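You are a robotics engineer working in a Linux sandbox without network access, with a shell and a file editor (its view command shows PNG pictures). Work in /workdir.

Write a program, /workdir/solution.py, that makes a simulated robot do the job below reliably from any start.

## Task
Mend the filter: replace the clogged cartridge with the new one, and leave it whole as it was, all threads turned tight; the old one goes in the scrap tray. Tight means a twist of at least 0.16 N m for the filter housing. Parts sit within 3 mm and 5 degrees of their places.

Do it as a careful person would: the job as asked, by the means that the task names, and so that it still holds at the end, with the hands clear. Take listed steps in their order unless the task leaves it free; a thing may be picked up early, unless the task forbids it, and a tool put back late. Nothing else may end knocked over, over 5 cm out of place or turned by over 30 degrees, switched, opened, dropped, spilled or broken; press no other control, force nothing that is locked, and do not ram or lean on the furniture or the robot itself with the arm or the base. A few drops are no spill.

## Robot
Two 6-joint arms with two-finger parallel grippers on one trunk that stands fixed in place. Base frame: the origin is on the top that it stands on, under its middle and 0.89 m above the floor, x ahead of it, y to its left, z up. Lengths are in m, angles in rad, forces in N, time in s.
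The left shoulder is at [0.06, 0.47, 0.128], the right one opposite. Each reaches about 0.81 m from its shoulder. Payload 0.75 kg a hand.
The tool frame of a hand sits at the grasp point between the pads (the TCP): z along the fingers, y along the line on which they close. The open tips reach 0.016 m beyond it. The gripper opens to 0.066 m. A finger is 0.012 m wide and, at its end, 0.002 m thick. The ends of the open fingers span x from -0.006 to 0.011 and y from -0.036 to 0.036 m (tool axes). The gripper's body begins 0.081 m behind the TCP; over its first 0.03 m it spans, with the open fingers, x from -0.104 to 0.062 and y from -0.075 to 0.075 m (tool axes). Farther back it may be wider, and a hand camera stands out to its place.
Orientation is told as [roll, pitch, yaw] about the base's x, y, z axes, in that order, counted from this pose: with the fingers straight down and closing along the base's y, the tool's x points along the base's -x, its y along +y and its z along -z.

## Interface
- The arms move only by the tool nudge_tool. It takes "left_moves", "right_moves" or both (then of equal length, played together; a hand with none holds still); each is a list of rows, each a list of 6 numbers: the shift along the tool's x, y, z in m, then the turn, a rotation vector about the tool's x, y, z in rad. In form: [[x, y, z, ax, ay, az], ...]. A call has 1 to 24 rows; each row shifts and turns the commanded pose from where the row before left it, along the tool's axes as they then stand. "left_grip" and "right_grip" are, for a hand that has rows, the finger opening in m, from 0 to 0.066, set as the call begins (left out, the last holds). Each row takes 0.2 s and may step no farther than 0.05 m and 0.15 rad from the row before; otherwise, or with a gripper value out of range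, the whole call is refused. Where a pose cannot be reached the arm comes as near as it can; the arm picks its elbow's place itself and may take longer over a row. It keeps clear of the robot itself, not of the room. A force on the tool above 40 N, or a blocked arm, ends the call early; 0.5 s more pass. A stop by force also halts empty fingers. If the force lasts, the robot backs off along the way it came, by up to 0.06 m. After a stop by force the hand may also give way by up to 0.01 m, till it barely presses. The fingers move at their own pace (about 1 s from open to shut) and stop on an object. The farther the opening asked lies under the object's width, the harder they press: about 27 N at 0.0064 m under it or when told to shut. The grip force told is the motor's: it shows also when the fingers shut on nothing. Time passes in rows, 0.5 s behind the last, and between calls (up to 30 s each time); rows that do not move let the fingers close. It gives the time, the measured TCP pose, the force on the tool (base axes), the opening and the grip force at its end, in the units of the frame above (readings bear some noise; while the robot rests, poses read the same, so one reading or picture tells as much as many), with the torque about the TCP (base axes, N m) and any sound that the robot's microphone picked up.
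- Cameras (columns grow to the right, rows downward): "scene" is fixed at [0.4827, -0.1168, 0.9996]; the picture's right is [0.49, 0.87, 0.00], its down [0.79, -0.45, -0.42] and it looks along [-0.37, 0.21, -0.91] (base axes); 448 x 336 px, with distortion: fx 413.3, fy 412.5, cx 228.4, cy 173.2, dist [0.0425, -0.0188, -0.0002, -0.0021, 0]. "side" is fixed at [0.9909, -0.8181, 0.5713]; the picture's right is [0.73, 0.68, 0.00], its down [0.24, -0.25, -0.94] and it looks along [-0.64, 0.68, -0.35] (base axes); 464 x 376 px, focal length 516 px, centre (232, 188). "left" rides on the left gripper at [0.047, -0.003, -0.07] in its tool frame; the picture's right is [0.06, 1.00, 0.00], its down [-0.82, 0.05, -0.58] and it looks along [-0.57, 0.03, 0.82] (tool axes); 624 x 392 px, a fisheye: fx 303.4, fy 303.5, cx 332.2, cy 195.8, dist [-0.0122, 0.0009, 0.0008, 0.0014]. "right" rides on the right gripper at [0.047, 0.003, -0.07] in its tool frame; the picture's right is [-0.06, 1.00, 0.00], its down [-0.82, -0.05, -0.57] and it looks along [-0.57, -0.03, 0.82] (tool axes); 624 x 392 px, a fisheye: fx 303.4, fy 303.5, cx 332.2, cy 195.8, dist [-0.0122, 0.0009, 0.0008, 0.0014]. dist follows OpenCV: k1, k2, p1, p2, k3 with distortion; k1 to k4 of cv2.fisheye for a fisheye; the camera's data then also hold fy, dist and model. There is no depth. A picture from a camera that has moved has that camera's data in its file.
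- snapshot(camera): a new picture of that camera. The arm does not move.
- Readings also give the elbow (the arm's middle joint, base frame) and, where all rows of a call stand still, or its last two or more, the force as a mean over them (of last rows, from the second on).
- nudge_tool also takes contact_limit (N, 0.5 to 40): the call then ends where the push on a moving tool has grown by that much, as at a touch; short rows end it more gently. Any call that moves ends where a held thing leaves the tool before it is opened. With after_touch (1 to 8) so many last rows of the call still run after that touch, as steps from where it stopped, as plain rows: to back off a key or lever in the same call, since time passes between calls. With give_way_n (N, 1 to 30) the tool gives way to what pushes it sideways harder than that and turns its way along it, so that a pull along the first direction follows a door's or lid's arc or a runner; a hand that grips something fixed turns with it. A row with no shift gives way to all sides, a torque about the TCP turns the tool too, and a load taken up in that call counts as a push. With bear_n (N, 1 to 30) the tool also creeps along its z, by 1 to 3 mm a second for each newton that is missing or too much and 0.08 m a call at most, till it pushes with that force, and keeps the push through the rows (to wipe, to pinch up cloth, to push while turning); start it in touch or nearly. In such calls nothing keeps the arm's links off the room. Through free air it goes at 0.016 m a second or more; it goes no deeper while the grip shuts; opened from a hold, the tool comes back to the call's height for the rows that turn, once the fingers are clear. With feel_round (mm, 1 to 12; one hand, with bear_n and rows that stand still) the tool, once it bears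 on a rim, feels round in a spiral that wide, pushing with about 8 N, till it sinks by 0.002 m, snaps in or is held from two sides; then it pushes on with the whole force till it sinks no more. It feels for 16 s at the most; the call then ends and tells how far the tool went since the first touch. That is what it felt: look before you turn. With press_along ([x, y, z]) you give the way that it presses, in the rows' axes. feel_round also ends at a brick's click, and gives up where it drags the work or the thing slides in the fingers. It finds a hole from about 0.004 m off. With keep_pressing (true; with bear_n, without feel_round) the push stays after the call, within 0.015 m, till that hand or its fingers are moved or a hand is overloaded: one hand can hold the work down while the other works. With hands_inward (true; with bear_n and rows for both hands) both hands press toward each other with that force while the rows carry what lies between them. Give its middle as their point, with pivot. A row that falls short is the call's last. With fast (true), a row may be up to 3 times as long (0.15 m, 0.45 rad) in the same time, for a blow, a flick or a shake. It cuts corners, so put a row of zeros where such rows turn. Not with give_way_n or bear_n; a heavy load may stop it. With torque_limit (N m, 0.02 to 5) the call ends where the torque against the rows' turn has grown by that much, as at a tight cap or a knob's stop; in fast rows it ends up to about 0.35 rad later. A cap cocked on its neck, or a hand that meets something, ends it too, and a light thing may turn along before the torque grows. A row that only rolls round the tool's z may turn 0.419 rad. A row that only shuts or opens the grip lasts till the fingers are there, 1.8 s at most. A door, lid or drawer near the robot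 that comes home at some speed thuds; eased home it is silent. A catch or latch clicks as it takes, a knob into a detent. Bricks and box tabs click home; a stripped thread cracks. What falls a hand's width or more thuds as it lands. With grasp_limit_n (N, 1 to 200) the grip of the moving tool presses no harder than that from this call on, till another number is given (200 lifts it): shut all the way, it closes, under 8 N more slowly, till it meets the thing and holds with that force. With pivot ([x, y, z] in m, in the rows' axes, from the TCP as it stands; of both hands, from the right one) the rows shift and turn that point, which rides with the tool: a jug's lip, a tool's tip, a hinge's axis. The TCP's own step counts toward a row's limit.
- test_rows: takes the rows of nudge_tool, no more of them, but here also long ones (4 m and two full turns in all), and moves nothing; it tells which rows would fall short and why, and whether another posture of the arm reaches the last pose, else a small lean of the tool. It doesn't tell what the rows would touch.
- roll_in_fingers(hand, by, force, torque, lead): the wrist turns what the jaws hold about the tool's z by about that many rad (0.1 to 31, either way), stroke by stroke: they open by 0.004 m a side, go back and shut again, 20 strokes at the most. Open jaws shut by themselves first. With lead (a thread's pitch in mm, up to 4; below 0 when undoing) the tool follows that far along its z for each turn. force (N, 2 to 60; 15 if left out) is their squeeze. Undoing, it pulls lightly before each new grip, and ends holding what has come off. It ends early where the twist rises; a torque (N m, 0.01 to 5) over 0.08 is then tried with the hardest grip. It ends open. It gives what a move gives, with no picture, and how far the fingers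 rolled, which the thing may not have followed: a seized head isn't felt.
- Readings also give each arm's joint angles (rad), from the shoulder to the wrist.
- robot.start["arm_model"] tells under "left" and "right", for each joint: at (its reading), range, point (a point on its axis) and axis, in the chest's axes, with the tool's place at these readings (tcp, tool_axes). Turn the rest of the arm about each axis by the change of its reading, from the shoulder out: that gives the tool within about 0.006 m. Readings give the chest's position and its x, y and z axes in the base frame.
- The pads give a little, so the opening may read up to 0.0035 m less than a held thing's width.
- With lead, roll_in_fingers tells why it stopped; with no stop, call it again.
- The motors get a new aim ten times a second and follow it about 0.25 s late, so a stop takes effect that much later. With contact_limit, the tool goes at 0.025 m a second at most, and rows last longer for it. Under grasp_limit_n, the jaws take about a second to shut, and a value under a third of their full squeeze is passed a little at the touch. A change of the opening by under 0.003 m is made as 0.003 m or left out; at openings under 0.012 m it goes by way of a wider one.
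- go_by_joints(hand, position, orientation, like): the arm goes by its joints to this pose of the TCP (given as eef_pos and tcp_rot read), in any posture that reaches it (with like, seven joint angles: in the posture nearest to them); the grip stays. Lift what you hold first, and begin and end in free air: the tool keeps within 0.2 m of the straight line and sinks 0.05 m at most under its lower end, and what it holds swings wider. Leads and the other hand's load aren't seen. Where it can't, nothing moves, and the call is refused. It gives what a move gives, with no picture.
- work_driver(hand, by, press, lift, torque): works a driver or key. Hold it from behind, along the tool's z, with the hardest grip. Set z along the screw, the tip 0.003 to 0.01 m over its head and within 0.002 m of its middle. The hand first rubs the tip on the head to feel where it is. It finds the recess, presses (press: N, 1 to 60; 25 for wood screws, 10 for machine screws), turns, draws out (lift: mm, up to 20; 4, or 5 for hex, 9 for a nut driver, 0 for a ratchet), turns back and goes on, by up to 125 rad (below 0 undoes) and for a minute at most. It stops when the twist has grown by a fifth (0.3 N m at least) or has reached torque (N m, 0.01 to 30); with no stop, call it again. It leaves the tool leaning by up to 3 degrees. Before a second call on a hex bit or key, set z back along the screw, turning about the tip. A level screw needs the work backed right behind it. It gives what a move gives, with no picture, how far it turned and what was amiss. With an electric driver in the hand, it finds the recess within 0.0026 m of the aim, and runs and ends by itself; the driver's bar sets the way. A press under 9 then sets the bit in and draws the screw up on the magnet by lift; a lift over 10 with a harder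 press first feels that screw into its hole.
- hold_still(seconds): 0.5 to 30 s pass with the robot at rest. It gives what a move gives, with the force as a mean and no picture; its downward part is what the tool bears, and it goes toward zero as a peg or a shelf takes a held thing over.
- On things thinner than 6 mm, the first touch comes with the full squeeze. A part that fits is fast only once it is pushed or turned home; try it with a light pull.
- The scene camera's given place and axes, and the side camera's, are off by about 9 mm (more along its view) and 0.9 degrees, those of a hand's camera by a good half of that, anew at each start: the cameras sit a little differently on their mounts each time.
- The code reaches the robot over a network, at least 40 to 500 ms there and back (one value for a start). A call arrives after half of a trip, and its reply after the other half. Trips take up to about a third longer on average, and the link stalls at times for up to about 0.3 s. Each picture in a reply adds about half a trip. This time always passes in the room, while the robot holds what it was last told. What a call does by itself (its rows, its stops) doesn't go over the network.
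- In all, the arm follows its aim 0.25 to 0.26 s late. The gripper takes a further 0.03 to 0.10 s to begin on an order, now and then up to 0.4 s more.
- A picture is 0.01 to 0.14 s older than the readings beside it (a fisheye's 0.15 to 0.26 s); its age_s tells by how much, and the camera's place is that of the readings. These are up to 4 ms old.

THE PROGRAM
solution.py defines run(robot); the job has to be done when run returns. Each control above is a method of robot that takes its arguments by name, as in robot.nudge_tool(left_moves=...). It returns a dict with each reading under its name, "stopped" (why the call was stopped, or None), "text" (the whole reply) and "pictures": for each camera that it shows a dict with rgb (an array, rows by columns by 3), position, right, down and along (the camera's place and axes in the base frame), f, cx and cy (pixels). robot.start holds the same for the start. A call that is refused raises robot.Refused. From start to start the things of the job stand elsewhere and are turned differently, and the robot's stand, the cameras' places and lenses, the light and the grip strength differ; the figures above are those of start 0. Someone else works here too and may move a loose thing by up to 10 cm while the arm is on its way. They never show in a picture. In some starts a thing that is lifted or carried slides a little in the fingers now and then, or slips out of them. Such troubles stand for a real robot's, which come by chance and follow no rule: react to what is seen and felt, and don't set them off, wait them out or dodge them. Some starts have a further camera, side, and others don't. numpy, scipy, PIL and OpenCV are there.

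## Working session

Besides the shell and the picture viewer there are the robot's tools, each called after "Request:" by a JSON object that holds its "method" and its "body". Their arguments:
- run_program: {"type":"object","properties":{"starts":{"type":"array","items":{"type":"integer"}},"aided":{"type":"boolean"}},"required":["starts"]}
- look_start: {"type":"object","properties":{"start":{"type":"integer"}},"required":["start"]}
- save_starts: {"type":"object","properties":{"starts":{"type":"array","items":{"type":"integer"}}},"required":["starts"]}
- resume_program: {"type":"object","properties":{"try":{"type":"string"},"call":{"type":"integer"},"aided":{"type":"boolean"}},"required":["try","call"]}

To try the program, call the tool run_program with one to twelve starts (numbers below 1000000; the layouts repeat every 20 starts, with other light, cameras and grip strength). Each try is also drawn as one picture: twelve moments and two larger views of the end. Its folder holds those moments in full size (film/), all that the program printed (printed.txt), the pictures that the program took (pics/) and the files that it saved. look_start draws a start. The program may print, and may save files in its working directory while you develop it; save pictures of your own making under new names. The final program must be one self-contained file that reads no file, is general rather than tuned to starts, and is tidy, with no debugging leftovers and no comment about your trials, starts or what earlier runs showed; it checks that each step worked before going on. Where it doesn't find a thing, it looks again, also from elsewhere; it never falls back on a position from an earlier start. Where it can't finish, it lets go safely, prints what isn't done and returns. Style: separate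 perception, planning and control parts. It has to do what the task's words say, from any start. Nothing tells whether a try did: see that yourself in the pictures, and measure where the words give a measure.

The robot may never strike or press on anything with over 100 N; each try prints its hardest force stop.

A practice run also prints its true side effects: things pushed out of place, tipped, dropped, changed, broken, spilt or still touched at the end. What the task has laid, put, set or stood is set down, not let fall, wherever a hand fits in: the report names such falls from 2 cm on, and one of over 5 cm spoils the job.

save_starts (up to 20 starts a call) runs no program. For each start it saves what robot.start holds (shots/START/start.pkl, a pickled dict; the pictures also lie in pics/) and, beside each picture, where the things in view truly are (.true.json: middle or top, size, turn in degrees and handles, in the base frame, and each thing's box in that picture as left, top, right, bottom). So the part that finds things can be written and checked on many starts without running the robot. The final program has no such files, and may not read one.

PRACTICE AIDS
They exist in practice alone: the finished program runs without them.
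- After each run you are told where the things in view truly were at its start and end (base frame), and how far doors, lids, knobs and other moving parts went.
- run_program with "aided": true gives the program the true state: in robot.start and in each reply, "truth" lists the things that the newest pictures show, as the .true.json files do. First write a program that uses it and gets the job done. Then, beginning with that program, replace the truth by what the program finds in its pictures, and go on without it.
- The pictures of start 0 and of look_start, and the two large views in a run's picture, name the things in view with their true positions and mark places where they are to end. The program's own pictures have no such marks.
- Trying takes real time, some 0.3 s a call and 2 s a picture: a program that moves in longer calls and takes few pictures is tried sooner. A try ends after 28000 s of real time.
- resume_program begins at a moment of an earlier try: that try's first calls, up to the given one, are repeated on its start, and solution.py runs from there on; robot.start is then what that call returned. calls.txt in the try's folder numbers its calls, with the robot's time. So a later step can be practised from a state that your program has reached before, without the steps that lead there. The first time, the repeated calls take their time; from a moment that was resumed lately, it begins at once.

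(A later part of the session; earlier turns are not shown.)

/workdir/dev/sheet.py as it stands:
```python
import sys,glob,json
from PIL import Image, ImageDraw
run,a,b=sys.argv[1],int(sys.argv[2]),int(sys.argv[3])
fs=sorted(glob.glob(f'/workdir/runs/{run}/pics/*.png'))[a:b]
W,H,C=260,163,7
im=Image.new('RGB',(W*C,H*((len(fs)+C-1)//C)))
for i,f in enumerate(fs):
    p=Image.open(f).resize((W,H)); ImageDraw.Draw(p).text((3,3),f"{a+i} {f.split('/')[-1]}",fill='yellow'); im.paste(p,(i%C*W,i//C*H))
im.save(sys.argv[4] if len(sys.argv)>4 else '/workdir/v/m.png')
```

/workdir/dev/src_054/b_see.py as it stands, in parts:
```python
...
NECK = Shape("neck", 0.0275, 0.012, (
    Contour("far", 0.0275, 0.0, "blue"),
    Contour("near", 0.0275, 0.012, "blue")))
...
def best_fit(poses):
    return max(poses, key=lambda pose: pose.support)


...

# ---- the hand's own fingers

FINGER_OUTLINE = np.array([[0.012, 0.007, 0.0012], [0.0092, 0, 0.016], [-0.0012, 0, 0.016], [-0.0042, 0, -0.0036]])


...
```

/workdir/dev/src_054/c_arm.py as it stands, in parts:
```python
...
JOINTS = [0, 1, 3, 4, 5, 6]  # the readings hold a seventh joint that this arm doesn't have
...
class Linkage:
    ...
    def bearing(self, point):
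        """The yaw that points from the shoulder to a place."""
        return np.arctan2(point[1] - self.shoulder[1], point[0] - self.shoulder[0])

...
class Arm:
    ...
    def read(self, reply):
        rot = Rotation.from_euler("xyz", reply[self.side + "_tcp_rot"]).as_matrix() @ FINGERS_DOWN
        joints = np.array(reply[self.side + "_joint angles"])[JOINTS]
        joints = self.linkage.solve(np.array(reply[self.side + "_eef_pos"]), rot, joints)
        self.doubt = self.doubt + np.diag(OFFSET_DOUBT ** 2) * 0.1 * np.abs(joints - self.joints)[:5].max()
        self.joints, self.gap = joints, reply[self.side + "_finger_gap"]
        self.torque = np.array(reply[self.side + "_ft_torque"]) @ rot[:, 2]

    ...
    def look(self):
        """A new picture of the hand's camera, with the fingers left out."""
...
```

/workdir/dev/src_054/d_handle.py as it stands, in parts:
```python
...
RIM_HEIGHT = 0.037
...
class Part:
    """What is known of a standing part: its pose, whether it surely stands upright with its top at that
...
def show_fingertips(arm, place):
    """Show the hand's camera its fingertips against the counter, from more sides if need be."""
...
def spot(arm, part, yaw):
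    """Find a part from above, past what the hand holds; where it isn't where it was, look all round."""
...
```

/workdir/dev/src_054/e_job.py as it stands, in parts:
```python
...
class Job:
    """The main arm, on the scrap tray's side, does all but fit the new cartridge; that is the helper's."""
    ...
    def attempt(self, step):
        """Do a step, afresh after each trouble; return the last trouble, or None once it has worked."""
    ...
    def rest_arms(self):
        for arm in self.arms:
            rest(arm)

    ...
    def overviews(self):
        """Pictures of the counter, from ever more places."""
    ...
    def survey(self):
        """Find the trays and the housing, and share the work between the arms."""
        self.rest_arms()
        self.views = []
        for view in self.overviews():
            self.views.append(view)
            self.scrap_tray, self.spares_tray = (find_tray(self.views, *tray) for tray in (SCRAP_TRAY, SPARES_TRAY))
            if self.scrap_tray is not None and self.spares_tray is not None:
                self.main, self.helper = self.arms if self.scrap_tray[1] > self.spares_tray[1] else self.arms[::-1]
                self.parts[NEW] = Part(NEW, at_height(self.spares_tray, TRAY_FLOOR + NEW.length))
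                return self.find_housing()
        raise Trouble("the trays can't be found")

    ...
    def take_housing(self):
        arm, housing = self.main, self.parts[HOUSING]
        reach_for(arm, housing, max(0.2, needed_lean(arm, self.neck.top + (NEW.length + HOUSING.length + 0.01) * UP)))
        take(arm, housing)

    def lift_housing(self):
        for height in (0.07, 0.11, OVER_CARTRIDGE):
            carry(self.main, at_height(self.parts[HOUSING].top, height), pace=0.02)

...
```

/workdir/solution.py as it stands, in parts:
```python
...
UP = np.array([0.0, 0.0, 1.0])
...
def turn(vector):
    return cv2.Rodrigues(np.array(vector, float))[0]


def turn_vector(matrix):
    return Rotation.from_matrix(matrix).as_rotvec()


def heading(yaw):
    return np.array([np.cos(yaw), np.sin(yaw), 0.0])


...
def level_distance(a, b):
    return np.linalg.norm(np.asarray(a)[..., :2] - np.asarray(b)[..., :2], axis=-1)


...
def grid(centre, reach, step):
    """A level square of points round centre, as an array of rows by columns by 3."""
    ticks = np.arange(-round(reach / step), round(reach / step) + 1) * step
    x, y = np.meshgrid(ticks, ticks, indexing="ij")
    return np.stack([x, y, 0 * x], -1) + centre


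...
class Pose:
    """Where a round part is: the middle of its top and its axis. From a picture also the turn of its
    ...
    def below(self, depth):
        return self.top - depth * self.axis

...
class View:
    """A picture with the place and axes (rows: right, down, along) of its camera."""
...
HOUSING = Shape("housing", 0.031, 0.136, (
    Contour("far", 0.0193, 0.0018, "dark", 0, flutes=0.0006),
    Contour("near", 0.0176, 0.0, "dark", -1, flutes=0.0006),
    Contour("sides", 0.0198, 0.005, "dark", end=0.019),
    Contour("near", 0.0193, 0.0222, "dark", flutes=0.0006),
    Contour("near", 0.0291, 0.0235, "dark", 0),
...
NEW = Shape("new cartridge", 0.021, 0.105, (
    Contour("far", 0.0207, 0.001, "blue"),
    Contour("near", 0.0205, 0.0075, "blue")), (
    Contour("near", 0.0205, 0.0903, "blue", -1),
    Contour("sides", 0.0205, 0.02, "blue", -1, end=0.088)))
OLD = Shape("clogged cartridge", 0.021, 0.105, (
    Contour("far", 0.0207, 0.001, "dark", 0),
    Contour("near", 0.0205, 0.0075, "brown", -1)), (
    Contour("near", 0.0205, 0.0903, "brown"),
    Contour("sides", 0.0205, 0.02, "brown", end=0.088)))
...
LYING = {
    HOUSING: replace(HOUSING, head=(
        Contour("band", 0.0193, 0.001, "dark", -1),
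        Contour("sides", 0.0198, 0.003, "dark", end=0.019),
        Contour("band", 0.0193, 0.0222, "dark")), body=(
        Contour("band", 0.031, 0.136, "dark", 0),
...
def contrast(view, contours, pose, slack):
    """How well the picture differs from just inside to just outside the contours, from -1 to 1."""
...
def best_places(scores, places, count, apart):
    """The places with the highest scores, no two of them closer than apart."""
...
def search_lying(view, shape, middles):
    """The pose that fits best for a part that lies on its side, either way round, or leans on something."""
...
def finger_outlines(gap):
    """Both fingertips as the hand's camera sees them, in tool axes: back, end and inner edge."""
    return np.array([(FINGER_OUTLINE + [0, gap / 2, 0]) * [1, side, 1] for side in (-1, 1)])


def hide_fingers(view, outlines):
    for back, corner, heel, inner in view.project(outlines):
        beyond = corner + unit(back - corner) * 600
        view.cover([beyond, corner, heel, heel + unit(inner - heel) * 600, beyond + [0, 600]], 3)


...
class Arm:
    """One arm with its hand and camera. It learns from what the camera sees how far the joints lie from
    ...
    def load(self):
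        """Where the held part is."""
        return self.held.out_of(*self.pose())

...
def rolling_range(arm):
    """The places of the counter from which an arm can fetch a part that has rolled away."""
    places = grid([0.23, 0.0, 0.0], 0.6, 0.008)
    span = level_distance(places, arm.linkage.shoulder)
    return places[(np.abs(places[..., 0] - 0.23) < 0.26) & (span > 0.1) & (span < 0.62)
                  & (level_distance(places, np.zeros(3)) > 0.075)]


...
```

Request:
{"method": "run_program", "body": {"starts": [622,740,741,742,743,744,745,746,747,748,749,750], "aided": false}}

```text
start 622: the program ran to its end; ended at 669 s after 350 calls; force stops 0; side effects: none; picture: runs/054_start622/film.png
truly, at the start (base frame, m): water filter base middle [0.187, -0.016, 0.098], turned -121.0 degrees; new cartridge middle [0.154, -0.269, 0.057], turned -86.0 degrees; filter housing middle [0.211, 0.023, 0.093], turned -121.0 degrees; scrap top [0.196, 0.263, 0.004], turned -63.0 degrees; water filter leaflet middle [0.471, -0.076, 0.133], turned -79.0 degrees; scrap tray middle [0.196, 0.263, 0.015], turned -63.0 degrees; blue saucer tray middle [0.191, -0.266, 0.006], turned -86.0 degrees
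truly, at the end (base frame, m): water filter base middle [0.187, -0.016, 0.098], turned -121.0 degrees; new cartridge middle [0.211, 0.024, 0.078], turned -14.0 degrees; filter housing middle [0.211, 0.024, 0.093], turned 15.0 degrees; clogged cartridge middle [0.193, 0.271, 0.057], turned -108.0 degrees; scrap top [0.196, 0.263, 0.004], turned -63.0 degrees; scrap tray middle [0.196, 0.263, 0.015], turned -63.0 degrees; blue saucer tray middle [0.191, -0.266, 0.006], turned -86.0 degrees
The filter has its new cartridge and is tight; the old one is in the scrap tray.

start 740: the program ran to its end; ended at 1224 s after 515 calls; force stops 0; side effects: none; picture: runs/054_start740/film.png
truly, at the start (base frame, m): water filter base middle [0.204, 0.009, 0.098], turned 99.0 degrees; new cartridge middle [0.124, 0.279, 0.057], turned 98.0 degrees; filter housing middle [0.212, -0.037, 0.093], turned 99.0 degrees; scrap top [0.075, -0.234, 0.004], turned 81.0 degrees; scrap tray middle [0.075, -0.234, 0.015], turned 81.0 degrees; blue saucer tray middle [0.086, 0.273, 0.006], turned 98.0 degrees
truly, at the end (base frame, m): water filter base middle [0.204, 0.009, 0.098], turned 99.0 degrees; new cartridge middle [0.212, -0.037, 0.078], turned -84.0 degrees; filter housing middle [0.212, -0.037, 0.093], turned 105.0 degrees; clogged cartridge middle [0.079, -0.212, 0.057], turned 116.0 degrees; scrap top [0.075, -0.234, 0.004], turned 81.0 degrees; blue saucer tray middle [0.086, 0.273, 0.006], turned 98.0 degrees; scrap tray middle [0.075, -0.234, 0.015], turned 81.0 degrees
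truly, parts that move: pizza box left back ear turns from 90 (shut) to 0 (open) degrees: 0 at the start, 0 to 0 on the way, 0 at the end; pizza box left side turns from 90 (shut) to 0 (open) degrees: 0 at the start, 0 to 0 on the way, 0 at the end
The filter has its new cartridge and is tight; the old one is in the scrap tray.

start 741: the program ran to its end; ended at 662 s after 370 calls; force stops 0; side effects: none; picture: runs/054_start741/film.png
truly, at the start (base frame, m): water filter base middle [0.148, -0.011, 0.098], turned -77.0 degrees; new cartridge middle [0.041, -0.251, 0.057], turned -97.0 degrees; filter housing middle [0.138, 0.034, 0.093], turned -77.0 degrees; scrap top [0.121, 0.268, 0.004], turned -68.0 degrees; water filter leaflet middle [0.368, -0.097, 0.133], turned -93.0 degrees; scrap tray middle [0.121, 0.268, 0.015], turned -68.0 degrees; blue saucer tray middle [0.079, -0.255, 0.006], turned -97.0 degrees
truly, at the end (base frame, m): water filter base middle [0.148, -0.011, 0.098], turned -77.0 degrees; new cartridge middle [0.138, 0.034, 0.078], turned -19.0 degrees; filter housing middle [0.138, 0.034, 0.093], turned 157.0 degrees; clogged cartridge middle [0.106, 0.293, 0.057], turned -73.0 degrees; scrap top [0.121, 0.268, 0.004], turned -68.0 degrees; scrap tray middle [0.121, 0.268, 0.015], turned -68.0 degrees; water filter leaflet middle [0.368, -0.097, 0.133], turned -93.0 degrees; blue saucer tray middle [0.079, -0.255, 0.006], turned -97.0 degrees
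The filter has its new cartridge and is tight; the old one is in the scrap tray.

start 742: the program ran to its end; ended at 612 s after 361 calls; force stops 0; side effects: none; picture: runs/054_start742/film.png
truly, at the start (base frame, m): water filter base middle [0.187, -0.016, 0.098], turned -121.0 degrees; new cartridge middle [0.153, -0.269, 0.057], turned -86.0 degrees; filter housing middle [0.211, 0.023, 0.093], turned -121.0 degrees; scrap top [0.196, 0.263, 0.004], turned -63.0 degrees; water filter leaflet middle [0.471, -0.077, 0.133], turned -79.0 degrees; scrap tray middle [0.196, 0.263, 0.015], turned -63.0 degrees; blue saucer tray middle [0.191, -0.266, 0.006], turned -86.0 degrees
truly, at the end (base frame, m): water filter base middle [0.187, -0.016, 0.098], turned -121.0 degrees; new cartridge middle [0.211, 0.024, 0.078], turned -14.0 degrees; filter housing middle [0.211, 0.023, 0.093], turned 10.0 degrees; clogged cartridge middle [0.195, 0.261, 0.057], turned -110.0 degrees; scrap top [0.196, 0.263, 0.004], turned -63.0 degrees; scrap tray middle [0.196, 0.263, 0.015], turned -63.0 degrees; blue saucer tray middle [0.191, -0.266, 0.006], turned -86.0 degrees
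The filter has its new cartridge and is tight; the old one is in the scrap tray.

start 743: the program ran to its end; ended at 606 s after 352 calls; force stops 0; side effects: none; picture: runs/054_start743/film.png
truly, at the start (base frame, m): water filter base middle [0.266, -0.043, 0.098], turned -78.0 degrees; new cartridge middle [0.08, -0.284, 0.057], turned -119.0 degrees; filter housing middle [0.257, 0.002, 0.093], turned -78.0 degrees; scrap top [0.081, 0.223, 0.004], turned -70.0 degrees; water filter leaflet middle [0.494, -0.124, 0.133], turned -94.0 degrees; blue saucer tray middle [0.113, -0.303, 0.006], turned -119.0 degrees; scrap tray middle [0.081, 0.223, 0.015], turned -70.0 degrees
truly, at the end (base frame, m): water filter base middle [0.266, -0.043, 0.098], turned -78.0 degrees; new cartridge middle [0.257, 0.002, 0.078], turned -54.0 degrees; filter housing middle [0.257, 0.002, 0.093], turned 47.0 degrees; clogged cartridge middle [0.08, 0.224, 0.057], turned -96.0 degrees; scrap top [0.081, 0.223, 0.004], turned -70.0 degrees; blue saucer tray middle [0.113, -0.303, 0.006], turned -119.0 degrees; scrap tray middle [0.081, 0.223, 0.015], turned -70.0 degrees; water filter leaflet middle [0.494, -0.124, 0.133], turned -94.0 degrees
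The filter has its new cartridge and is tight; the old one is in the scrap tray.

start 744: the program ran to its end; ended at 562 s after 349 calls; force stops 0; side effects: none; picture: runs/054_start744/film.png
truly, at the start (base frame, m): water filter base middle [0.171, -0.019, 0.098], turned -74.0 degrees; new cartridge middle [0.043, -0.297, 0.057], turned -80.0 degrees; filter housing middle [0.158, 0.026, 0.093], turned -74.0 degrees; scrap top [0.044, 0.25, 0.004], turned -71.0 degrees; water filter leaflet middle [0.452, -0.06, 0.133], turned -72.0 degrees; blue saucer tray middle [0.08, -0.291, 0.006], turned -80.0 degrees; scrap tray middle [0.044, 0.25, 0.015], turned -71.0 degrees
truly, at the end (base frame, m): water filter base middle [0.171, -0.019, 0.098], turned -74.0 degrees; new cartridge middle [0.158, 0.026, 0.078], turned 0.0 degrees; filter housing middle [0.158, 0.026, 0.093], turned 56.0 degrees; clogged cartridge middle [0.054, 0.273, 0.057], turned -89.0 degrees; scrap top [0.044, 0.25, 0.004], turned -71.0 degrees; blue saucer tray middle [0.08, -0.291, 0.006], turned -80.0 degrees
The filter has its new cartridge and is tight; the old one is in the scrap tray.

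start 745: the program ran to its end; ended at 610 s after 360 calls; force stops 0; side effects: none; picture: runs/054_start745/film.png
truly, at the start (base frame, m): water filter base middle [0.178, -0.013, 0.098], turned -123.0 degrees; new cartridge middle [0.034, -0.246, 0.057], turned -85.0 degrees; filter housing middle [0.203, 0.026, 0.093], turned -123.0 degrees; scrap top [0.128, 0.257, 0.004], turned -61.0 degrees; water filter leaflet middle [0.463, -0.021, 0.133], turned -91.0 degrees; scrap tray middle [0.128, 0.257, 0.015], turned -61.0 degrees; blue saucer tray middle [0.072, -0.243, 0.006], turned -85.0 degrees
truly, at the end (base frame, m): water filter base middle [0.178, -0.013, 0.098], turned -123.0 degrees; new cartridge middle [0.203, 0.026, 0.078], turned -9.0 degrees; filter housing middle [0.203, 0.026, 0.093], turned 11.0 degrees; clogged cartridge middle [0.146, 0.258, 0.057], turned -118.0 degrees; scrap top [0.128, 0.257, 0.004], turned -61.0 degrees; scrap tray middle [0.128, 0.257, 0.015], turned -61.0 degrees; yoghurt maker base middle [0.545, 0.38, 0.653], turned -90.0 degrees; blue saucer tray middle [0.072, -0.243, 0.006], turned -85.0 degrees
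The filter has its new cartridge and is tight; the old one is in the scrap tray.

start 746: the program ran to its end; ended at 641 s after 355 calls; force stops 0; side effects: none; picture: runs/054_start746/film.png
truly, at the start (base frame, m): water filter base middle [0.175, -0.009, 0.098], turned -107.0 degrees; new cartridge middle [0.06, -0.271, 0.057], turned -111.0 degrees; filter housing middle [0.188, 0.035, 0.093], turned -107.0 degrees; scrap top [0.151, 0.252, 0.004], turned -60.0 degrees; water filter leaflet middle [0.424, -0.112, 0.133], turned -97.0 degrees; scrap tray middle [0.151, 0.252, 0.015], turned -60.0 degrees; blue saucer tray middle [0.095, -0.284, 0.006], turned -111.0 degrees
truly, at the end (base frame, m): water filter base middle [0.175, -0.009, 0.098], turned -107.0 degrees; new cartridge middle [0.188, 0.035, 0.078], turned -37.0 degrees; filter housing middle [0.188, 0.035, 0.093], turned 23.0 degrees; clogged cartridge middle [0.157, 0.238, 0.057], turned -101.0 degrees; scrap top [0.151, 0.252, 0.004], turned -60.0 degrees; scrap tray middle [0.151, 0.252, 0.015], turned -60.0 degrees; blue saucer tray middle [0.095, -0.284, 0.006], turned -111.0 degrees; water filter leaflet middle [0.424, -0.112, 0.133], turned -97.0 degrees
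The filter has its new cartridge and is tight; the old one is in the scrap tray.

start 747: the program ran to its end; ended at 741 s after 386 calls; force stops 0; side effects: none; picture: runs/054_start747/film.png
truly, at the start (base frame, m): water filter base middle [0.185, 0.029, 0.098], turned 99.0 degrees; new cartridge middle [0.176, 0.265, 0.057], turned 75.0 degrees; filter housing middle [0.192, -0.016, 0.093], turned 99.0 degrees; scrap top [0.074, -0.234, 0.004], turned 93.0 degrees; blue saucer tray middle [0.14, 0.274, 0.006], turned 75.0 degrees; scrap tray middle [0.074, -0.234, 0.015], turned 93.0 degrees
truly, at the end (base frame, m): water filter base middle [0.185, 0.029, 0.098], turned 99.0 degrees; new cartridge middle [0.193, -0.016, 0.078], turned 3.0 degrees; filter housing middle [0.193, -0.016, 0.093], turned -128.0 degrees; clogged cartridge middle [0.077, -0.247, 0.057], turned 112.0 degrees; scrap top [0.074, -0.233, 0.004], turned 93.0 degrees; blue saucer tray middle [0.14, 0.274, 0.006], turned 75.0 degrees; scrap tray middle [0.074, -0.233, 0.015], turned 93.0 degrees
The filter has its new cartridge and is tight; the old one is in the scrap tray.

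start 748: the program ran to its end; ended at 2052 s after 567 calls; force stops 0; side effects: none; picture: runs/054_start748/film.png
truly, at the start (base frame, m): water filter base middle [0.262, -0.024, 0.098], turned -82.0 degrees; new cartridge middle [0.155, -0.275, 0.057], turned -120.0 degrees; filter housing middle [0.255, 0.022, 0.093], turned -82.0 degrees; scrap top [0.171, 0.239, 0.004], turned -92.0 degrees; water filter leaflet middle [0.492, -0.077, 0.133], turned -88.0 degrees; blue saucer tray middle [0.188, -0.294, 0.006], turned -120.0 degrees; scrap tray middle [0.171, 0.239, 0.015], turned -92.0 degrees
truly, at the end (base frame, m): water filter base middle [0.262, -0.024, 0.098], turned -82.0 degrees; new cartridge middle [0.255, 0.022, 0.078], turned -54.0 degrees; filter housing middle [0.371, 0.253, 0.031], turned 144.0 degrees; clogged cartridge middle [0.178, 0.251, 0.057], turned -76.0 degrees; scrap top [0.171, 0.239, 0.004], turned -92.0 degrees; water filter leaflet middle [0.492, -0.077, 0.133], turned -88.0 degrees; scrap tray middle [0.171, 0.239, 0.015], turned -92.0 degrees; blue saucer tray middle [0.188, -0.294, 0.006], turned -120.0 degrees
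Stopped: the housing can't be found. Not done: put the housing back; turn the housing tight.

start 749: the program ran to its end; ended at 674 s after 372 calls; force stops 0; side effects: none; picture: runs/054_start749/film.png
truly, at the start (base frame, m): water filter base middle [0.142, 0.04, 0.098], turned 95.0 degrees; new cartridge middle [0.109, 0.282, 0.057], turned 78.0 degrees; filter housing middle [0.146, -0.006, 0.093], turned 95.0 degrees; scrap top [0.147, -0.257, 0.004], turned 77.0 degrees; scrap tray middle [0.147, -0.257, 0.015], turned 77.0 degrees; blue saucer tray middle [0.072, 0.289, 0.006], turned 78.0 degrees
truly, at the end (base frame, m): water filter base middle [0.142, 0.04, 0.098], turned 95.0 degrees; new cartridge middle [0.146, -0.006, 0.078], turned -2.0 degrees; filter housing middle [0.146, -0.006, 0.093], turned 164.0 degrees; clogged cartridge middle [0.152, -0.257, 0.057], turned 83.0 degrees; scrap top [0.147, -0.257, 0.004], turned 77.0 degrees; scrap tray middle [0.147, -0.257, 0.015], turned 77.0 degrees; blue saucer tray middle [0.072, 0.289, 0.006], turned 78.0 degrees
The filter has its new cartridge and is tight; the old one is in the scrap tray.

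start 750: the program ran to its end; ended at 580 s after 351 calls; force stops 0; side effects: none; picture: runs/054_start750/film.png
truly, at the start (base frame, m): water filter base middle [0.184, 0.032, 0.098], turned 106.0 degrees; new cartridge middle [0.161, 0.271, 0.057], turned 97.0 degrees; filter housing middle [0.197, -0.012, 0.093], turned 106.0 degrees; scrap top [0.058, -0.241, 0.004], turned 100.0 degrees; blue saucer tray middle [0.123, 0.266, 0.006], turned 97.0 degrees; scrap tray middle [0.058, -0.241, 0.015], turned 100.0 degrees
truly, at the end (base frame, m): water filter base middle [0.184, 0.032, 0.098], turned 106.0 degrees; new cartridge middle [0.197, -0.012, 0.078], turned 21.0 degrees; filter housing middle [0.197, -0.012, 0.093], turned -134.0 degrees; clogged cartridge middle [0.069, -0.231, 0.057], turned 123.0 degrees; scrap top [0.058, -0.241, 0.004], turned 100.0 degrees; blue saucer tray middle [0.123, 0.266, 0.006], turned 97.0 degrees; scrap tray middle [0.058, -0.241, 0.015], turned 100.0 degrees
The filter has its new cartridge and is tight; the old one is in the scrap tray.
```

View /workdir/runs/054_start748/film.png

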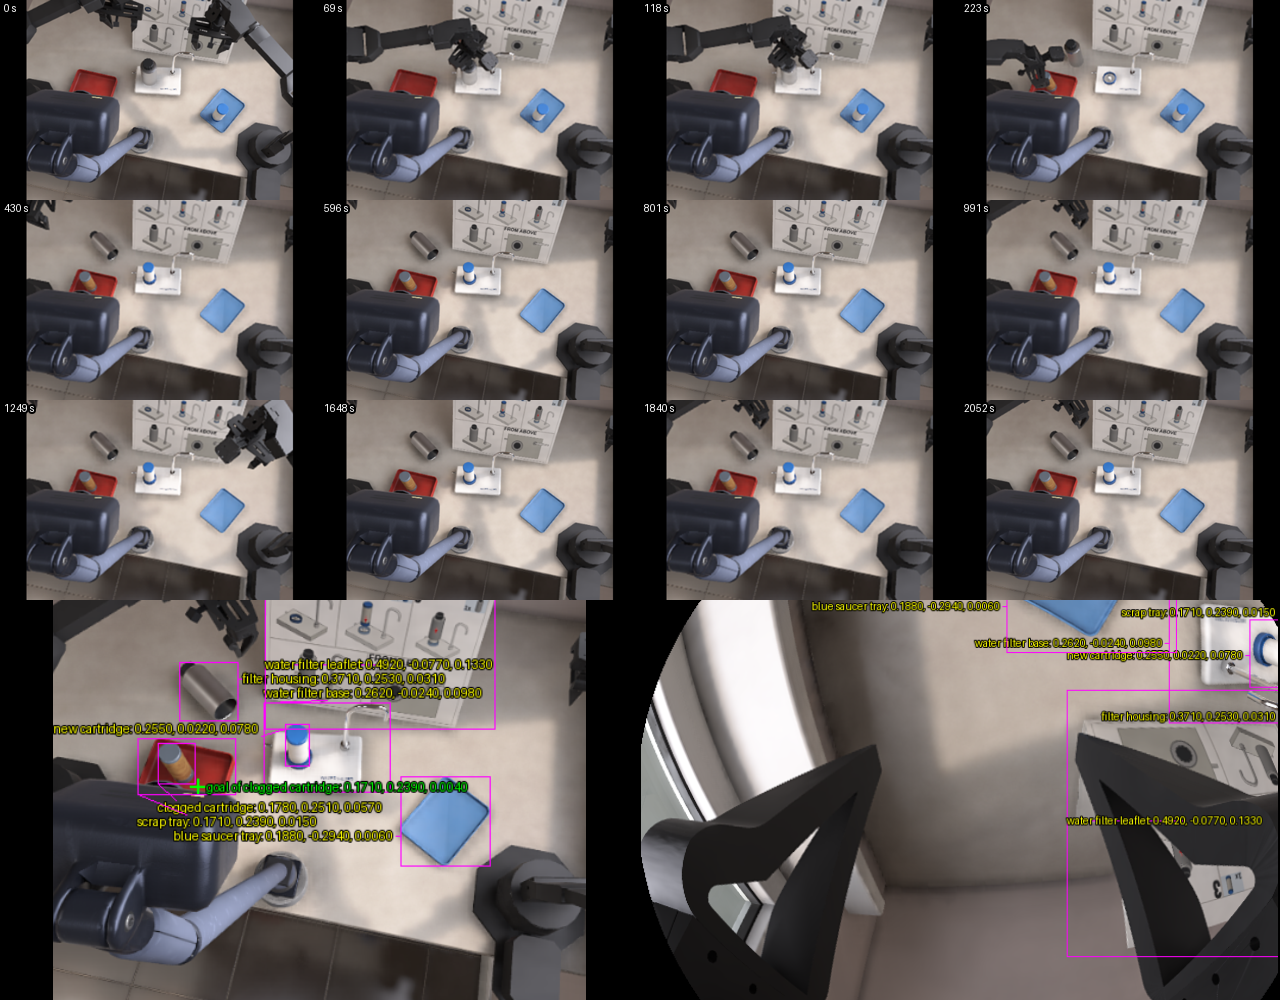

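```bash
cd /workdir && ls runs/054_start748/pics/*.png | wc -l && python3 dev/sheet.py 054_start748 44 93 v/m.png && python3 dev/sheet.py 054_start740 20 83 v/m2.png
```

```text
149
```

View /workdir/v/m.png

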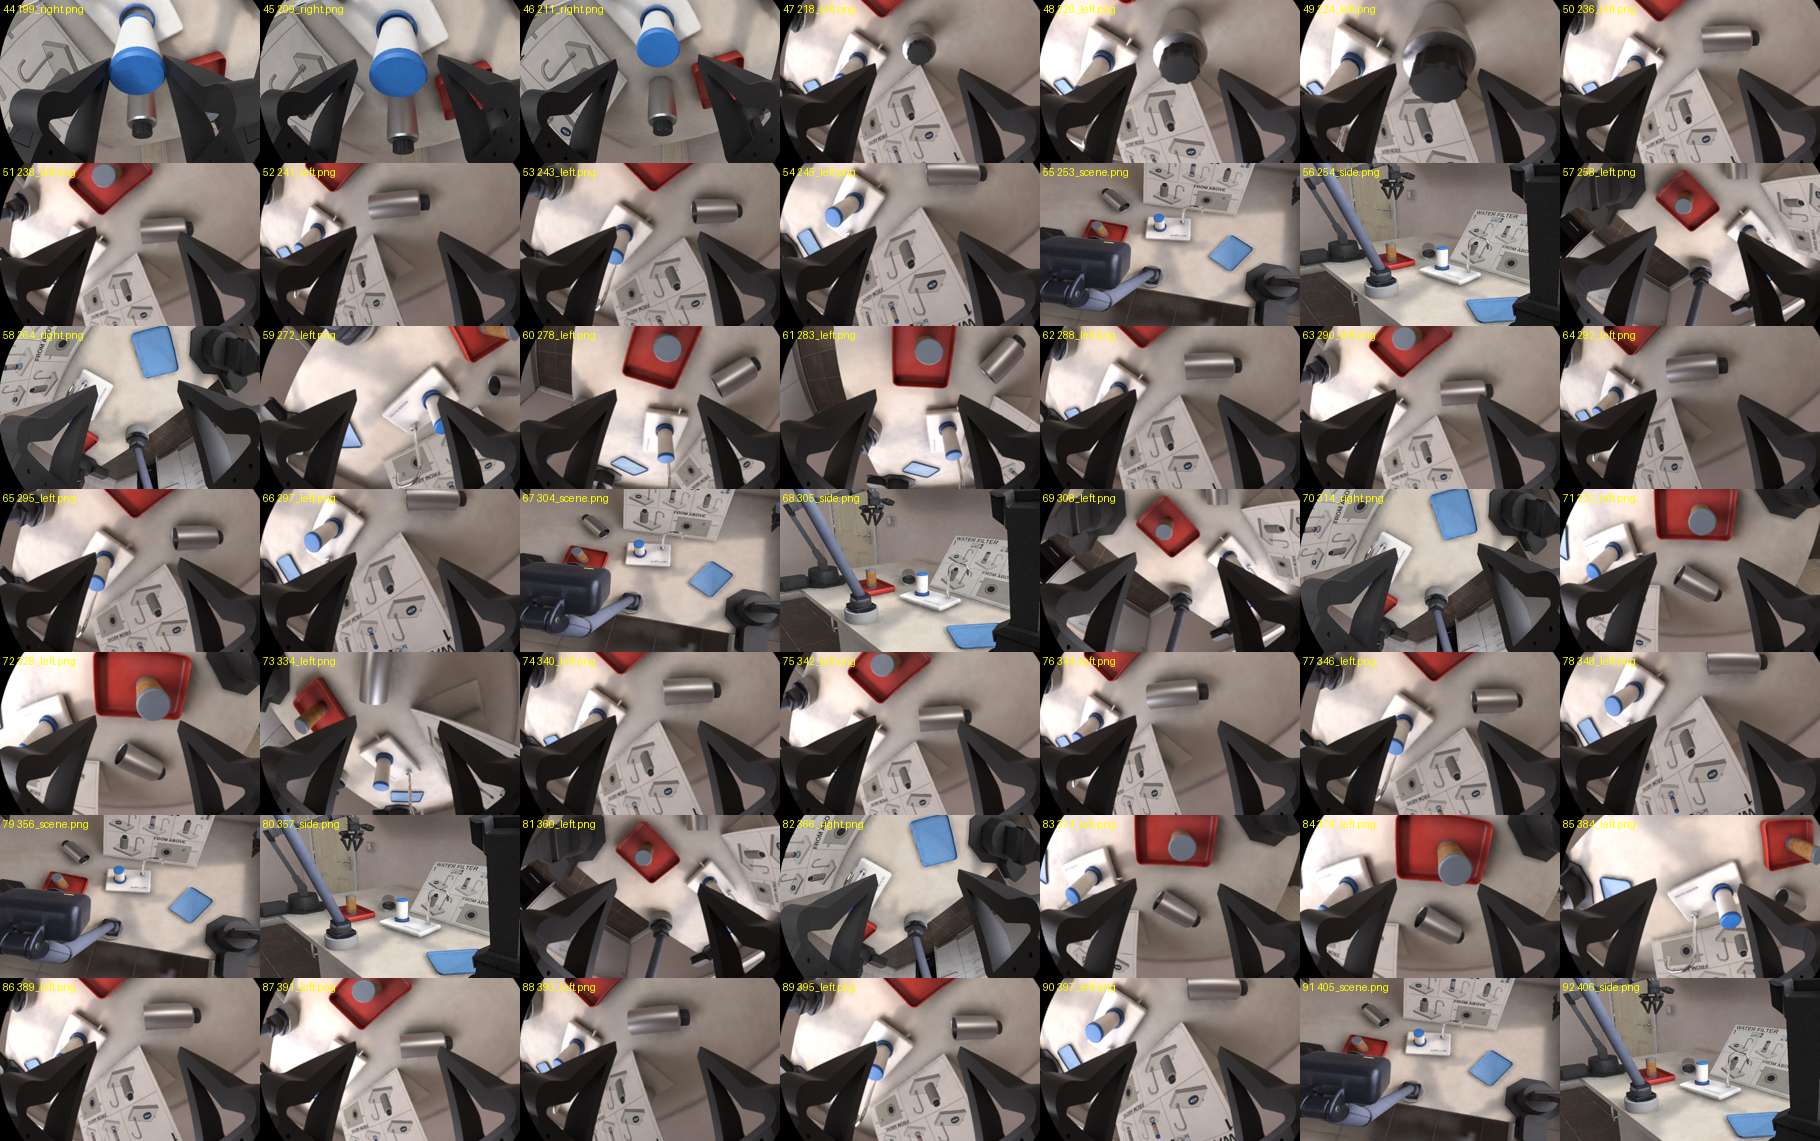

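```bash
cd /workdir && cat > dev/t_748.py <<'EOF'
import sys, json, time, pickle; sys.path.insert(0,'/workdir')
from solution import *
from PIL import Image
np.set_printoptions(precision=3, suppress=True)
class R: start=pickle.load(open('/workdir/shots/8/start.pkl','rb'))
arm=Arm(R,'left'); origin,axes=arm.given_mount
for n in ('236_left','238_left','241_left','243_left','245_left','253_scene','304_scene','254_side'):
    f=f'/workdir/runs/054_start748/pics/{n}'
    pic=json.load(open(f+'.json')); pic['rgb']=np.array(Image.open(f+'.png').convert('RGB'))
    v=View(pic)
    if 'left' in n:
        rot=turn(turn_vector(v.axes.T@axes)); pos=v.origin-rot@origin
        hide_fingers(v,pos+finger_outlines(0.066)@rot.T)
    out=[]
    for places in (rolling_range(arm), grid(np.array([0.32,0.19,0]),0.14,0.006), grid(np.array([0.371,0.253,0]),0.04,0.004)):
        t=time.time(); p=search_lying(v,HOUSING,places)
        out.append(f"{p.support:.2f} mid {p.below(0.068)} ax {p.axis.round(1)} {time.time()-t:.0f}s")
    print(n,' | '.join(out),flush=True)
EOF
python3 dev/t_748.py
```

```text
236_left 0.37 mid [0.188 0.222 0.036] ax [ 0.1 -1.  -0. ] 10s | 0.79 mid [0.359 0.24  0.031] ax [ 0.6  0.8 -0.1] 8s | 0.80 mid [0.359 0.24  0.031] ax [ 0.6  0.8 -0.1] 7s
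238_left 0.58 mid [0.253 0.041 0.034] ax [-0.1  1.  -0. ] 12s | 0.44 mid [0.187 0.233 0.064] ax [-0.1 -0.8  0.6] 11s | 0.30 mid [0.343 0.246 0.027] ax [0.8 0.6 0. ] 11s
241_left 0.93 mid [0.359 0.239 0.036] ax [ 0.6  0.8 -0.1] 12s | 0.94 mid [0.359 0.239 0.036] ax [ 0.6  0.8 -0.1] 7s | 0.94 mid [0.359 0.239 0.036] ax [ 0.6  0.8 -0.1] 7s
243_left 0.70 mid [0.191 0.216 0.014] ax [-0.1 -1.   0.1] 13s | 0.67 mid [0.191 0.217 0.015] ax [-0.1 -1.   0.1] 12s | 0.71 mid [0.36  0.24  0.026] ax [ 0.6  0.8 -0.1] 10s
245_left 0.64 mid [0.363 0.242 0.035] ax [ 0.6  0.8 -0. ] 12s | 0.64 mid [0.362 0.241 0.038] ax [ 0.6  0.8 -0.1] 11s | 0.65 mid [0.362 0.241 0.038] ax [ 0.6  0.8 -0.1] 11s
253_scene 0.26 mid [0.314 0.159 0.036] ax [ 0.5  0.9 -0. ] 14s | 0.79 mid [0.369 0.256 0.036] ax [-0.6 -0.8  0.1] 10s | 0.79 mid [0.372 0.259 0.03 ] ax [-0.6 -0.8  0.1] 5s
304_scene 0.26 mid [0.075 0.082 0.034] ax [-0.8 -0.6  0. ] 12s | 0.79 mid [0.374 0.259 0.027] ax [-0.6 -0.8  0.1] 10s | 0.79 mid [0.372 0.259 0.03 ] ax [-0.6 -0.8  0.1] 5s
254_side 0.36 mid [ 0.154 -0.003  0.086] ax [0.5 0.6 0.6] 11s | 0.44 mid [0.232 0.041 0.079] ax [-0.7 -0.1  0.7] 10s | 0.33 mid [0.387 0.214 0.036] ax [-1.  -0.2  0. ] 9s
```

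View /workdir/v/m2.png

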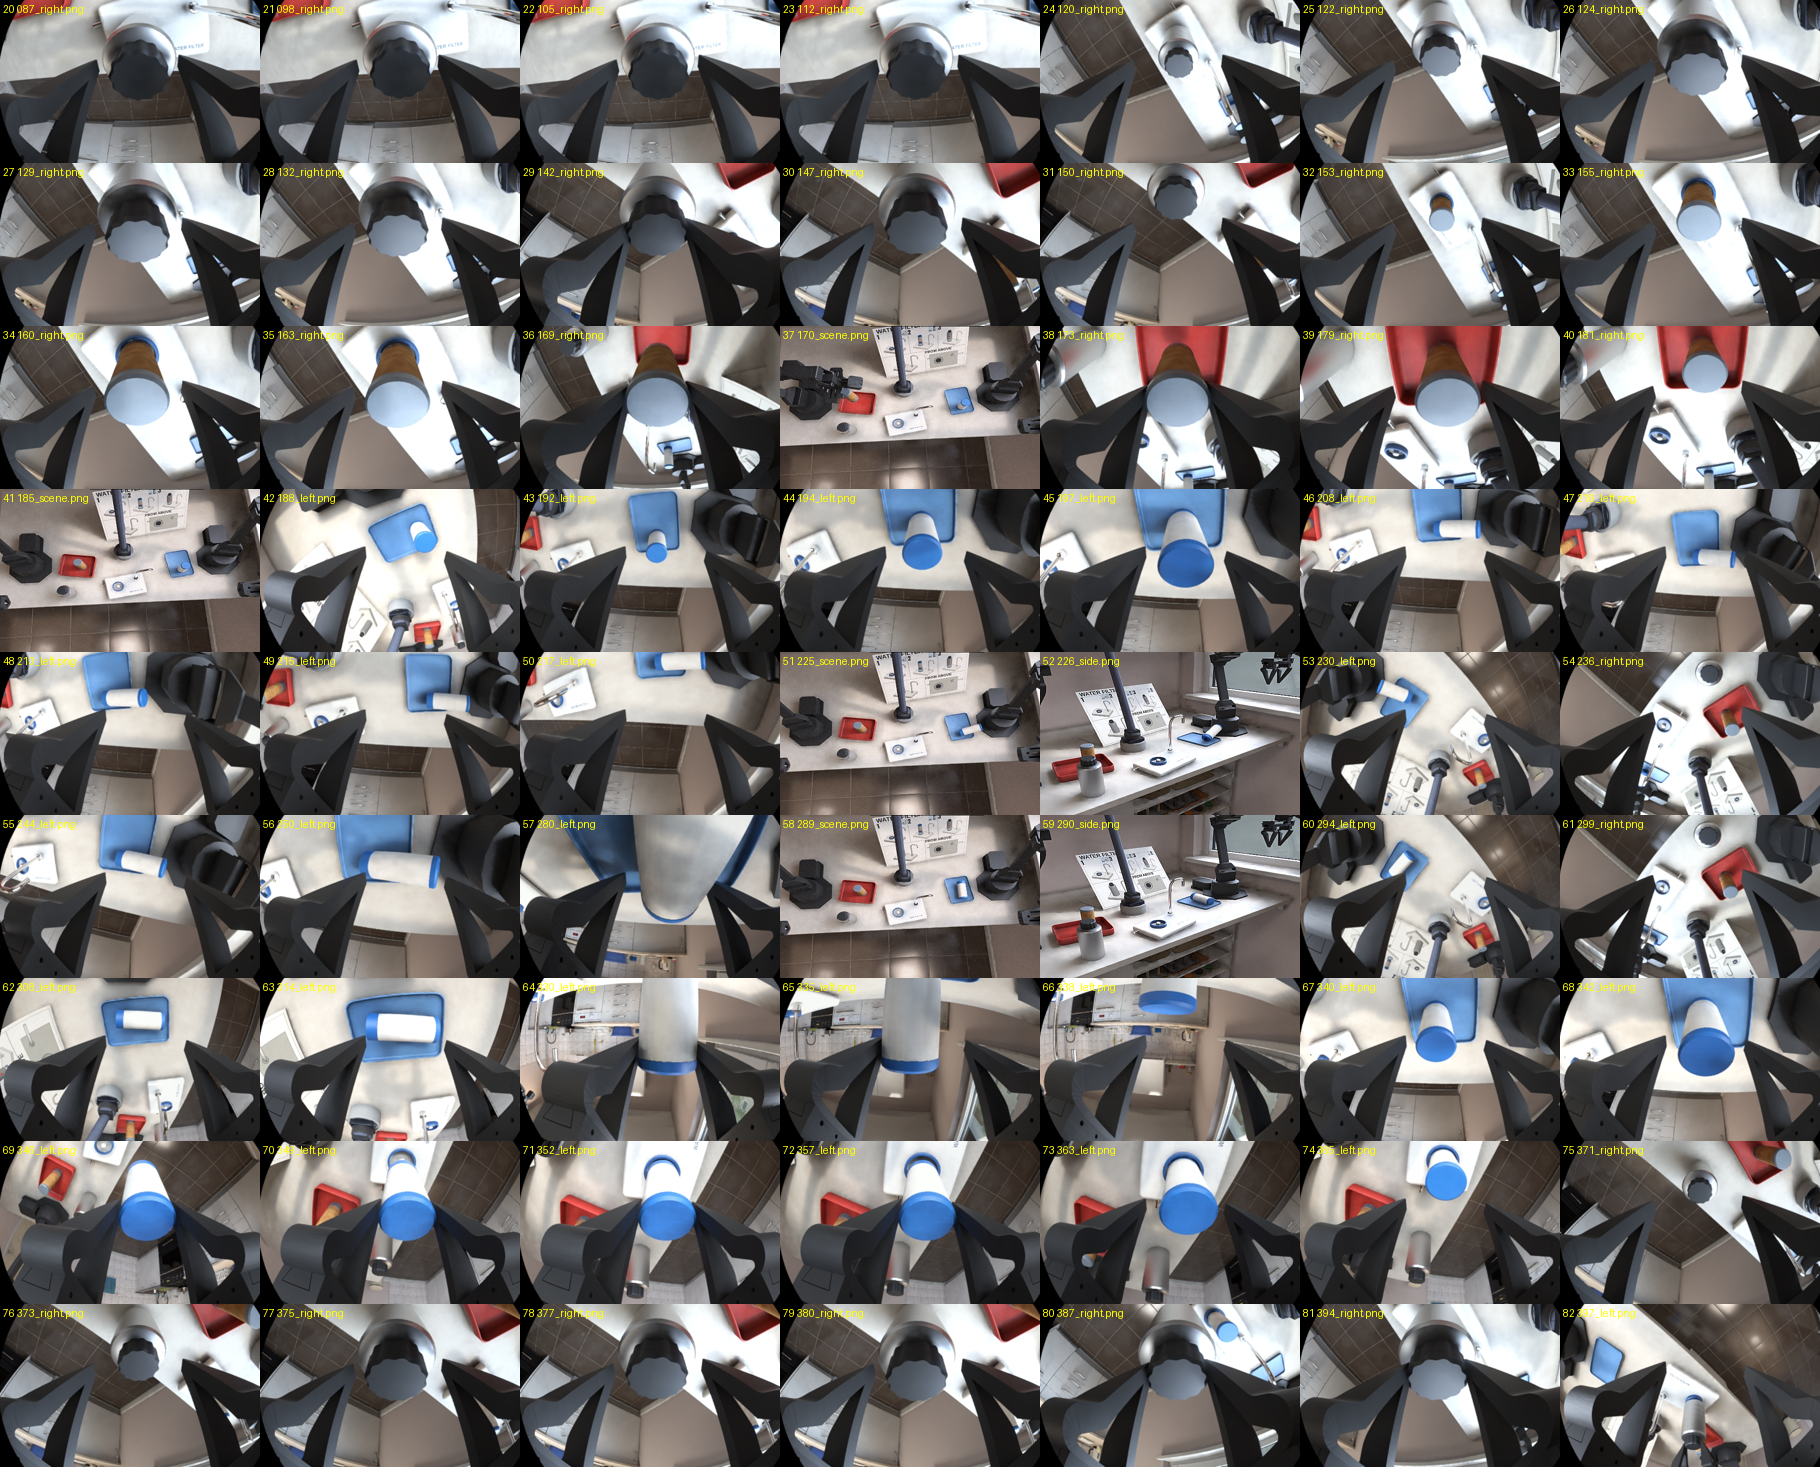

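```bash
cd /workdir && cat > dev/t_wide3.py <<'EOF'
import sys, json, time, glob, pickle; sys.path.insert(0,'/workdir')
from solution import *
from PIL import Image
from multiprocessing import Pool
np.set_printoptions(precision=3, suppress=True)
class R: start=pickle.load(open('/workdir/shots/8/start.pkl','rb'))
arms={s:Arm(R,s) for s in ('left','right')}
S={s.name:s for s in (HOUSING,NEW,OLD)}; N={"housing":"filter housing"}
cases=[]
for n in ('236_left','238_left','243_left','253_scene','304_scene','254_side'):
    f=f'/workdir/runs/054_start748/pics/{n}'
    pic=json.load(open(f+'.json')); pic['rgb']=np.array(Image.open(f+'.png').convert('RGB'))
    v=View(pic)
    if 'left' in n:
        origin,axes=arms['left'].given_mount; rot=turn(turn_vector(v.axes.T@axes)); pos=v.origin-rot@origin
        hide_fingers(v,pos+finger_outlines(0.066)@rot.T)
    cases.append((n,v,HOUSING,np.array([0.371,0.253,0.031]),None))
for run in sorted(glob.glob('/workdir/runs/04[578]_*/pics.pkl')):
    seen=set()
    for i,p in enumerate(pickle.load(open(run,'rb'))):
        for f in p['fits']:
            if not f['shape'].startswith('lying') or p['cam'] not in ('scene',): continue
            sh=S[f['shape'][6:]]; t=p['truth'].get(N.get(sh.name,sh.name))
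            if not t or t['tilt']<30 or t['centre'][2]<0: continue
            key=(sh.name,p['cam'],tuple(np.round(np.array(t['centre'])/0.03)))
            if key in seen: continue
            seen.add(key)
            v=View(dict(p['pic'],rgb=cv2.imdecode(p['png'],1)),f['origin'],f['axes'])
            top,axis,_,sup=f['pose']
            cases.append((run.split('/')[-2]+f' {i} '+p['cam'],v,sh,np.array(t['centre']),(round(float(sup),2),round(float(level_distance(top-sh.length/2*axis,t['centre'])),3))))
def one(k):
    n,v,sh,c,old=cases[k]; L=LYING[sh]
    mids=rolling_range(arms['left' if c[1]>0 else 'right'])+(sh.radius+0.003)*UP
    out=[]; t=time.time()
    axes=[heading(y) for y in np.arange(0,2*np.pi,0.2)]
    h=np.array([contrast(v,L.head,Pose(mids+sh.length/2*a,a),0.004) for a in axes])
    b=np.array([contrast(v,L.body,Pose(mids+sh.length/2*a,a),0.004) for a in axes])
    al=(h*len(L.head)+b*len(L.body))/len(L.contours)
    for sc in (h,al):
        pl=best_places(sc.max(0),mids,12,0.06)
        d=[level_distance(q,c) for q in pl]; r=next((i for i,x in enumerate(d) if x<0.04),None)
        out.append(r)
    return f"{n:28s} {sh.name:14s} old {old} rank head {out[0]} all {out[1]} {time.time()-t:.0f}s"
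print(len(cases),flush=True)
with Pool(2) as pool:
    for r in pool.imap(one,range(len(cases))): print(r,flush=True)
EOF
OMP_NUM_THREADS=1 timeout 400 python3 dev/t_wide3.py
```

```text
28
236_left                     housing        old None rank head 3 all 0 2s
238_left                     housing        old None rank head None all 8 2s
243_left                     housing        old None rank head None all 1 2s
253_scene                    housing        old None rank head 2 all 0 2s
304_scene                    housing        old None rank head 2 all 0 2s
254_side                     housing        old None rank head None all None 1s
045_start432 51 scene        housing        old (0.33, 0.379) rank head 1 all 0 2s
047_start432 6 scene         housing        old (0.76, 0.02) rank head 1 all 0 2s
048_start1 41 scene          new cartridge  old (0.52, 0.021) rank head 0 all 0 2s
048_start12 36 scene         housing        old (0.7, 0.022) rank head 0 all 0 2s
048_start12 59 scene         new cartridge  old (0.5, 0.021) rank head 0 all 0 2s
048_start16 36 scene         housing        old (0.73, 0.017) rank head 0 all 0 2s
048_start16 43 scene         housing        old (0.47, 0.409) rank head None all None 2s
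048_start16 63 scene         new cartridge  old (0.42, 0.026) rank head 0 all 0 2s
048_start17 43 scene         new cartridge  old (0.67, 0.032) rank head 0 all 0 2s
048_start17 86 scene         new cartridge  old (0.67, 0.031) rank head 0 all 0 3s
048_start2 34 scene          housing        old (0.39, 0.182) rank head 2 all 7 2s
048_start2 91 scene          housing        old (0.84, 0.02) rank head 1 all 0 2s
048_start2 112 scene         new cartridge  old (0.66, 0.022) rank head 0 all 0 2s
048_start3 32 scene          housing        old (0.68, 0.016) rank head 1 all 0 2s
048_start3 53 scene          new cartridge  old (0.52, 0.006) rank head 0 all 0 2s
048_start5 30 scene          housing        old (0.76, 0.016) rank head 1 all 0 2s
048_start5 37 scene          housing        old (0.76, 0.012) rank head 0 all 0 2s
048_start5 71 scene          new cartridge  old (0.58, 0.015) rank head 0 all 0 2s
048_start5 78 scene          new cartridge  old (0.56, 0.016) rank head 0 all 0 3s
048_start6 32 scene          housing        old (0.34, 0.289) rank head None all None 2s
048_start6 39 scene          housing        old (0.57, 0.021) rank head 1 all 0 2s
048_start8 30 scene          housing        old (0.55, 0.017) rank head 0 all 0 2s
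```

```bash
cd /workdir && python3 - <<'EOF'
p='src/b_see.py'; s=open(p).read()
s=s.replace('''

# ---- the hand's own fingers
''','''

def scan_for_lying(view, shape, places):
    """The same over a wide area, where starker things outdo a pale part's head: the two places that are
    most like the whole part get a search of their own."""
    middles = places + (shape.radius + 0.003) * UP
    scores = [contrast(view, LYING[shape].contours, Pose(middles + shape.length / 2 * axis, axis), 0.004)
              for axis in map(heading, np.arange(0, 2 * np.pi, 0.2))]
    patches = [grid(place, 0.02, 0.004) for place in best_places(np.max(scores, axis=0), places, 2, 0.06)]
    return best_fit(search_lying(view, shape, area) for area in [places] + patches)


# ---- the hand's own fingers
''')
open(p,'w').write(s)
p='src/e_job.py'; s=open(p).read()
s=s.replace('''        self.rest_arms()
        guesses = [search_lying(view, part.shape, rolling_range(arm)) for view in self.overviews()]
''','''        near = arm.look()
        self.rest_arms()
        guesses = [scan_for_lying(view, part.shape, rolling_range(arm)) for view in (near, *self.overviews())]
''')
open(p,'w').write(s)
EOF
cat > dev/exp_748.py <<'EOF'

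# ---- practice only: go on from the moment after the slip
def _run0(robot):
    now = robot.start
    robot.start = pickle.load(open("/workdir/shots/748/start.pkl", "rb"))
    job = Job(robot)
    for arm in job.arms:
        arm.joints = np.array(now[arm.side + "_joint angles"])[JOINTS]; arm.read(now); arm.aim = arm.joints
    job.main, job.helper = job.arms
    job.spares_tray, job.scrap_tray = np.array([0.188, -0.294, 0]), np.array([0.171, 0.239, 0])
    job.views = [View(robot.start["pictures"]["scene"])]
    job.neck = Part(NECK, [0.255, 0.022, RIM_HEIGHT])
    job.parts[NEW] = Part(NEW, [0.255, 0.022, 0.13])
    job.parts[HOUSING] = Part(HOUSING, [0.32, 0.17, 0.151]); job.parts[HOUSING].sure = False
    show_fingertips(job.main, job.neck.top)
    spot(job.main, job.parts[NEW], job.main.linkage.bearing(job.neck.top))
    global ATTEMPTS
    ATTEMPTS = 3
    def step():
        job.take_housing(); job.lift_housing()
    print(job.attempt(step))
EOF
./build.sh dev dev/exp_748.py; awk 'length>120' src/*.py; sed -n 205,222p runs/054_start748/calls.txt | tr '\n' ';'
```

```text
1560 solution.py
205 379.0 s snapshot;206 386.4 s nudge_tool;207 386.6 s snapshot;208 392.3 s nudge_tool;209 393.8 s nudge_tool;210 394.7 s nudge_tool;211 396.2 s nudge_tool;212 400.5 s nudge_tool;213 402.2 s nudge_tool;214 402.4 s snapshot;215 414.2 s snapshot;216 429.6 s nudge_tool;217 434.3 s nudge_tool;218 434.5 s snapshot;219 440.1 s nudge_tool;220 444.8 s nudge_tool;221 460.4 s nudge_tool;222 465.1 s nudge_tool;
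```

Request:
{"method": "save_starts", "body": {"starts": [748]}}

```text
shots/748: start.pkl, pics/000_scene.true.json, pics/000_right.true.json, pics/000_left.true.json, pics/000_side.true.json
```

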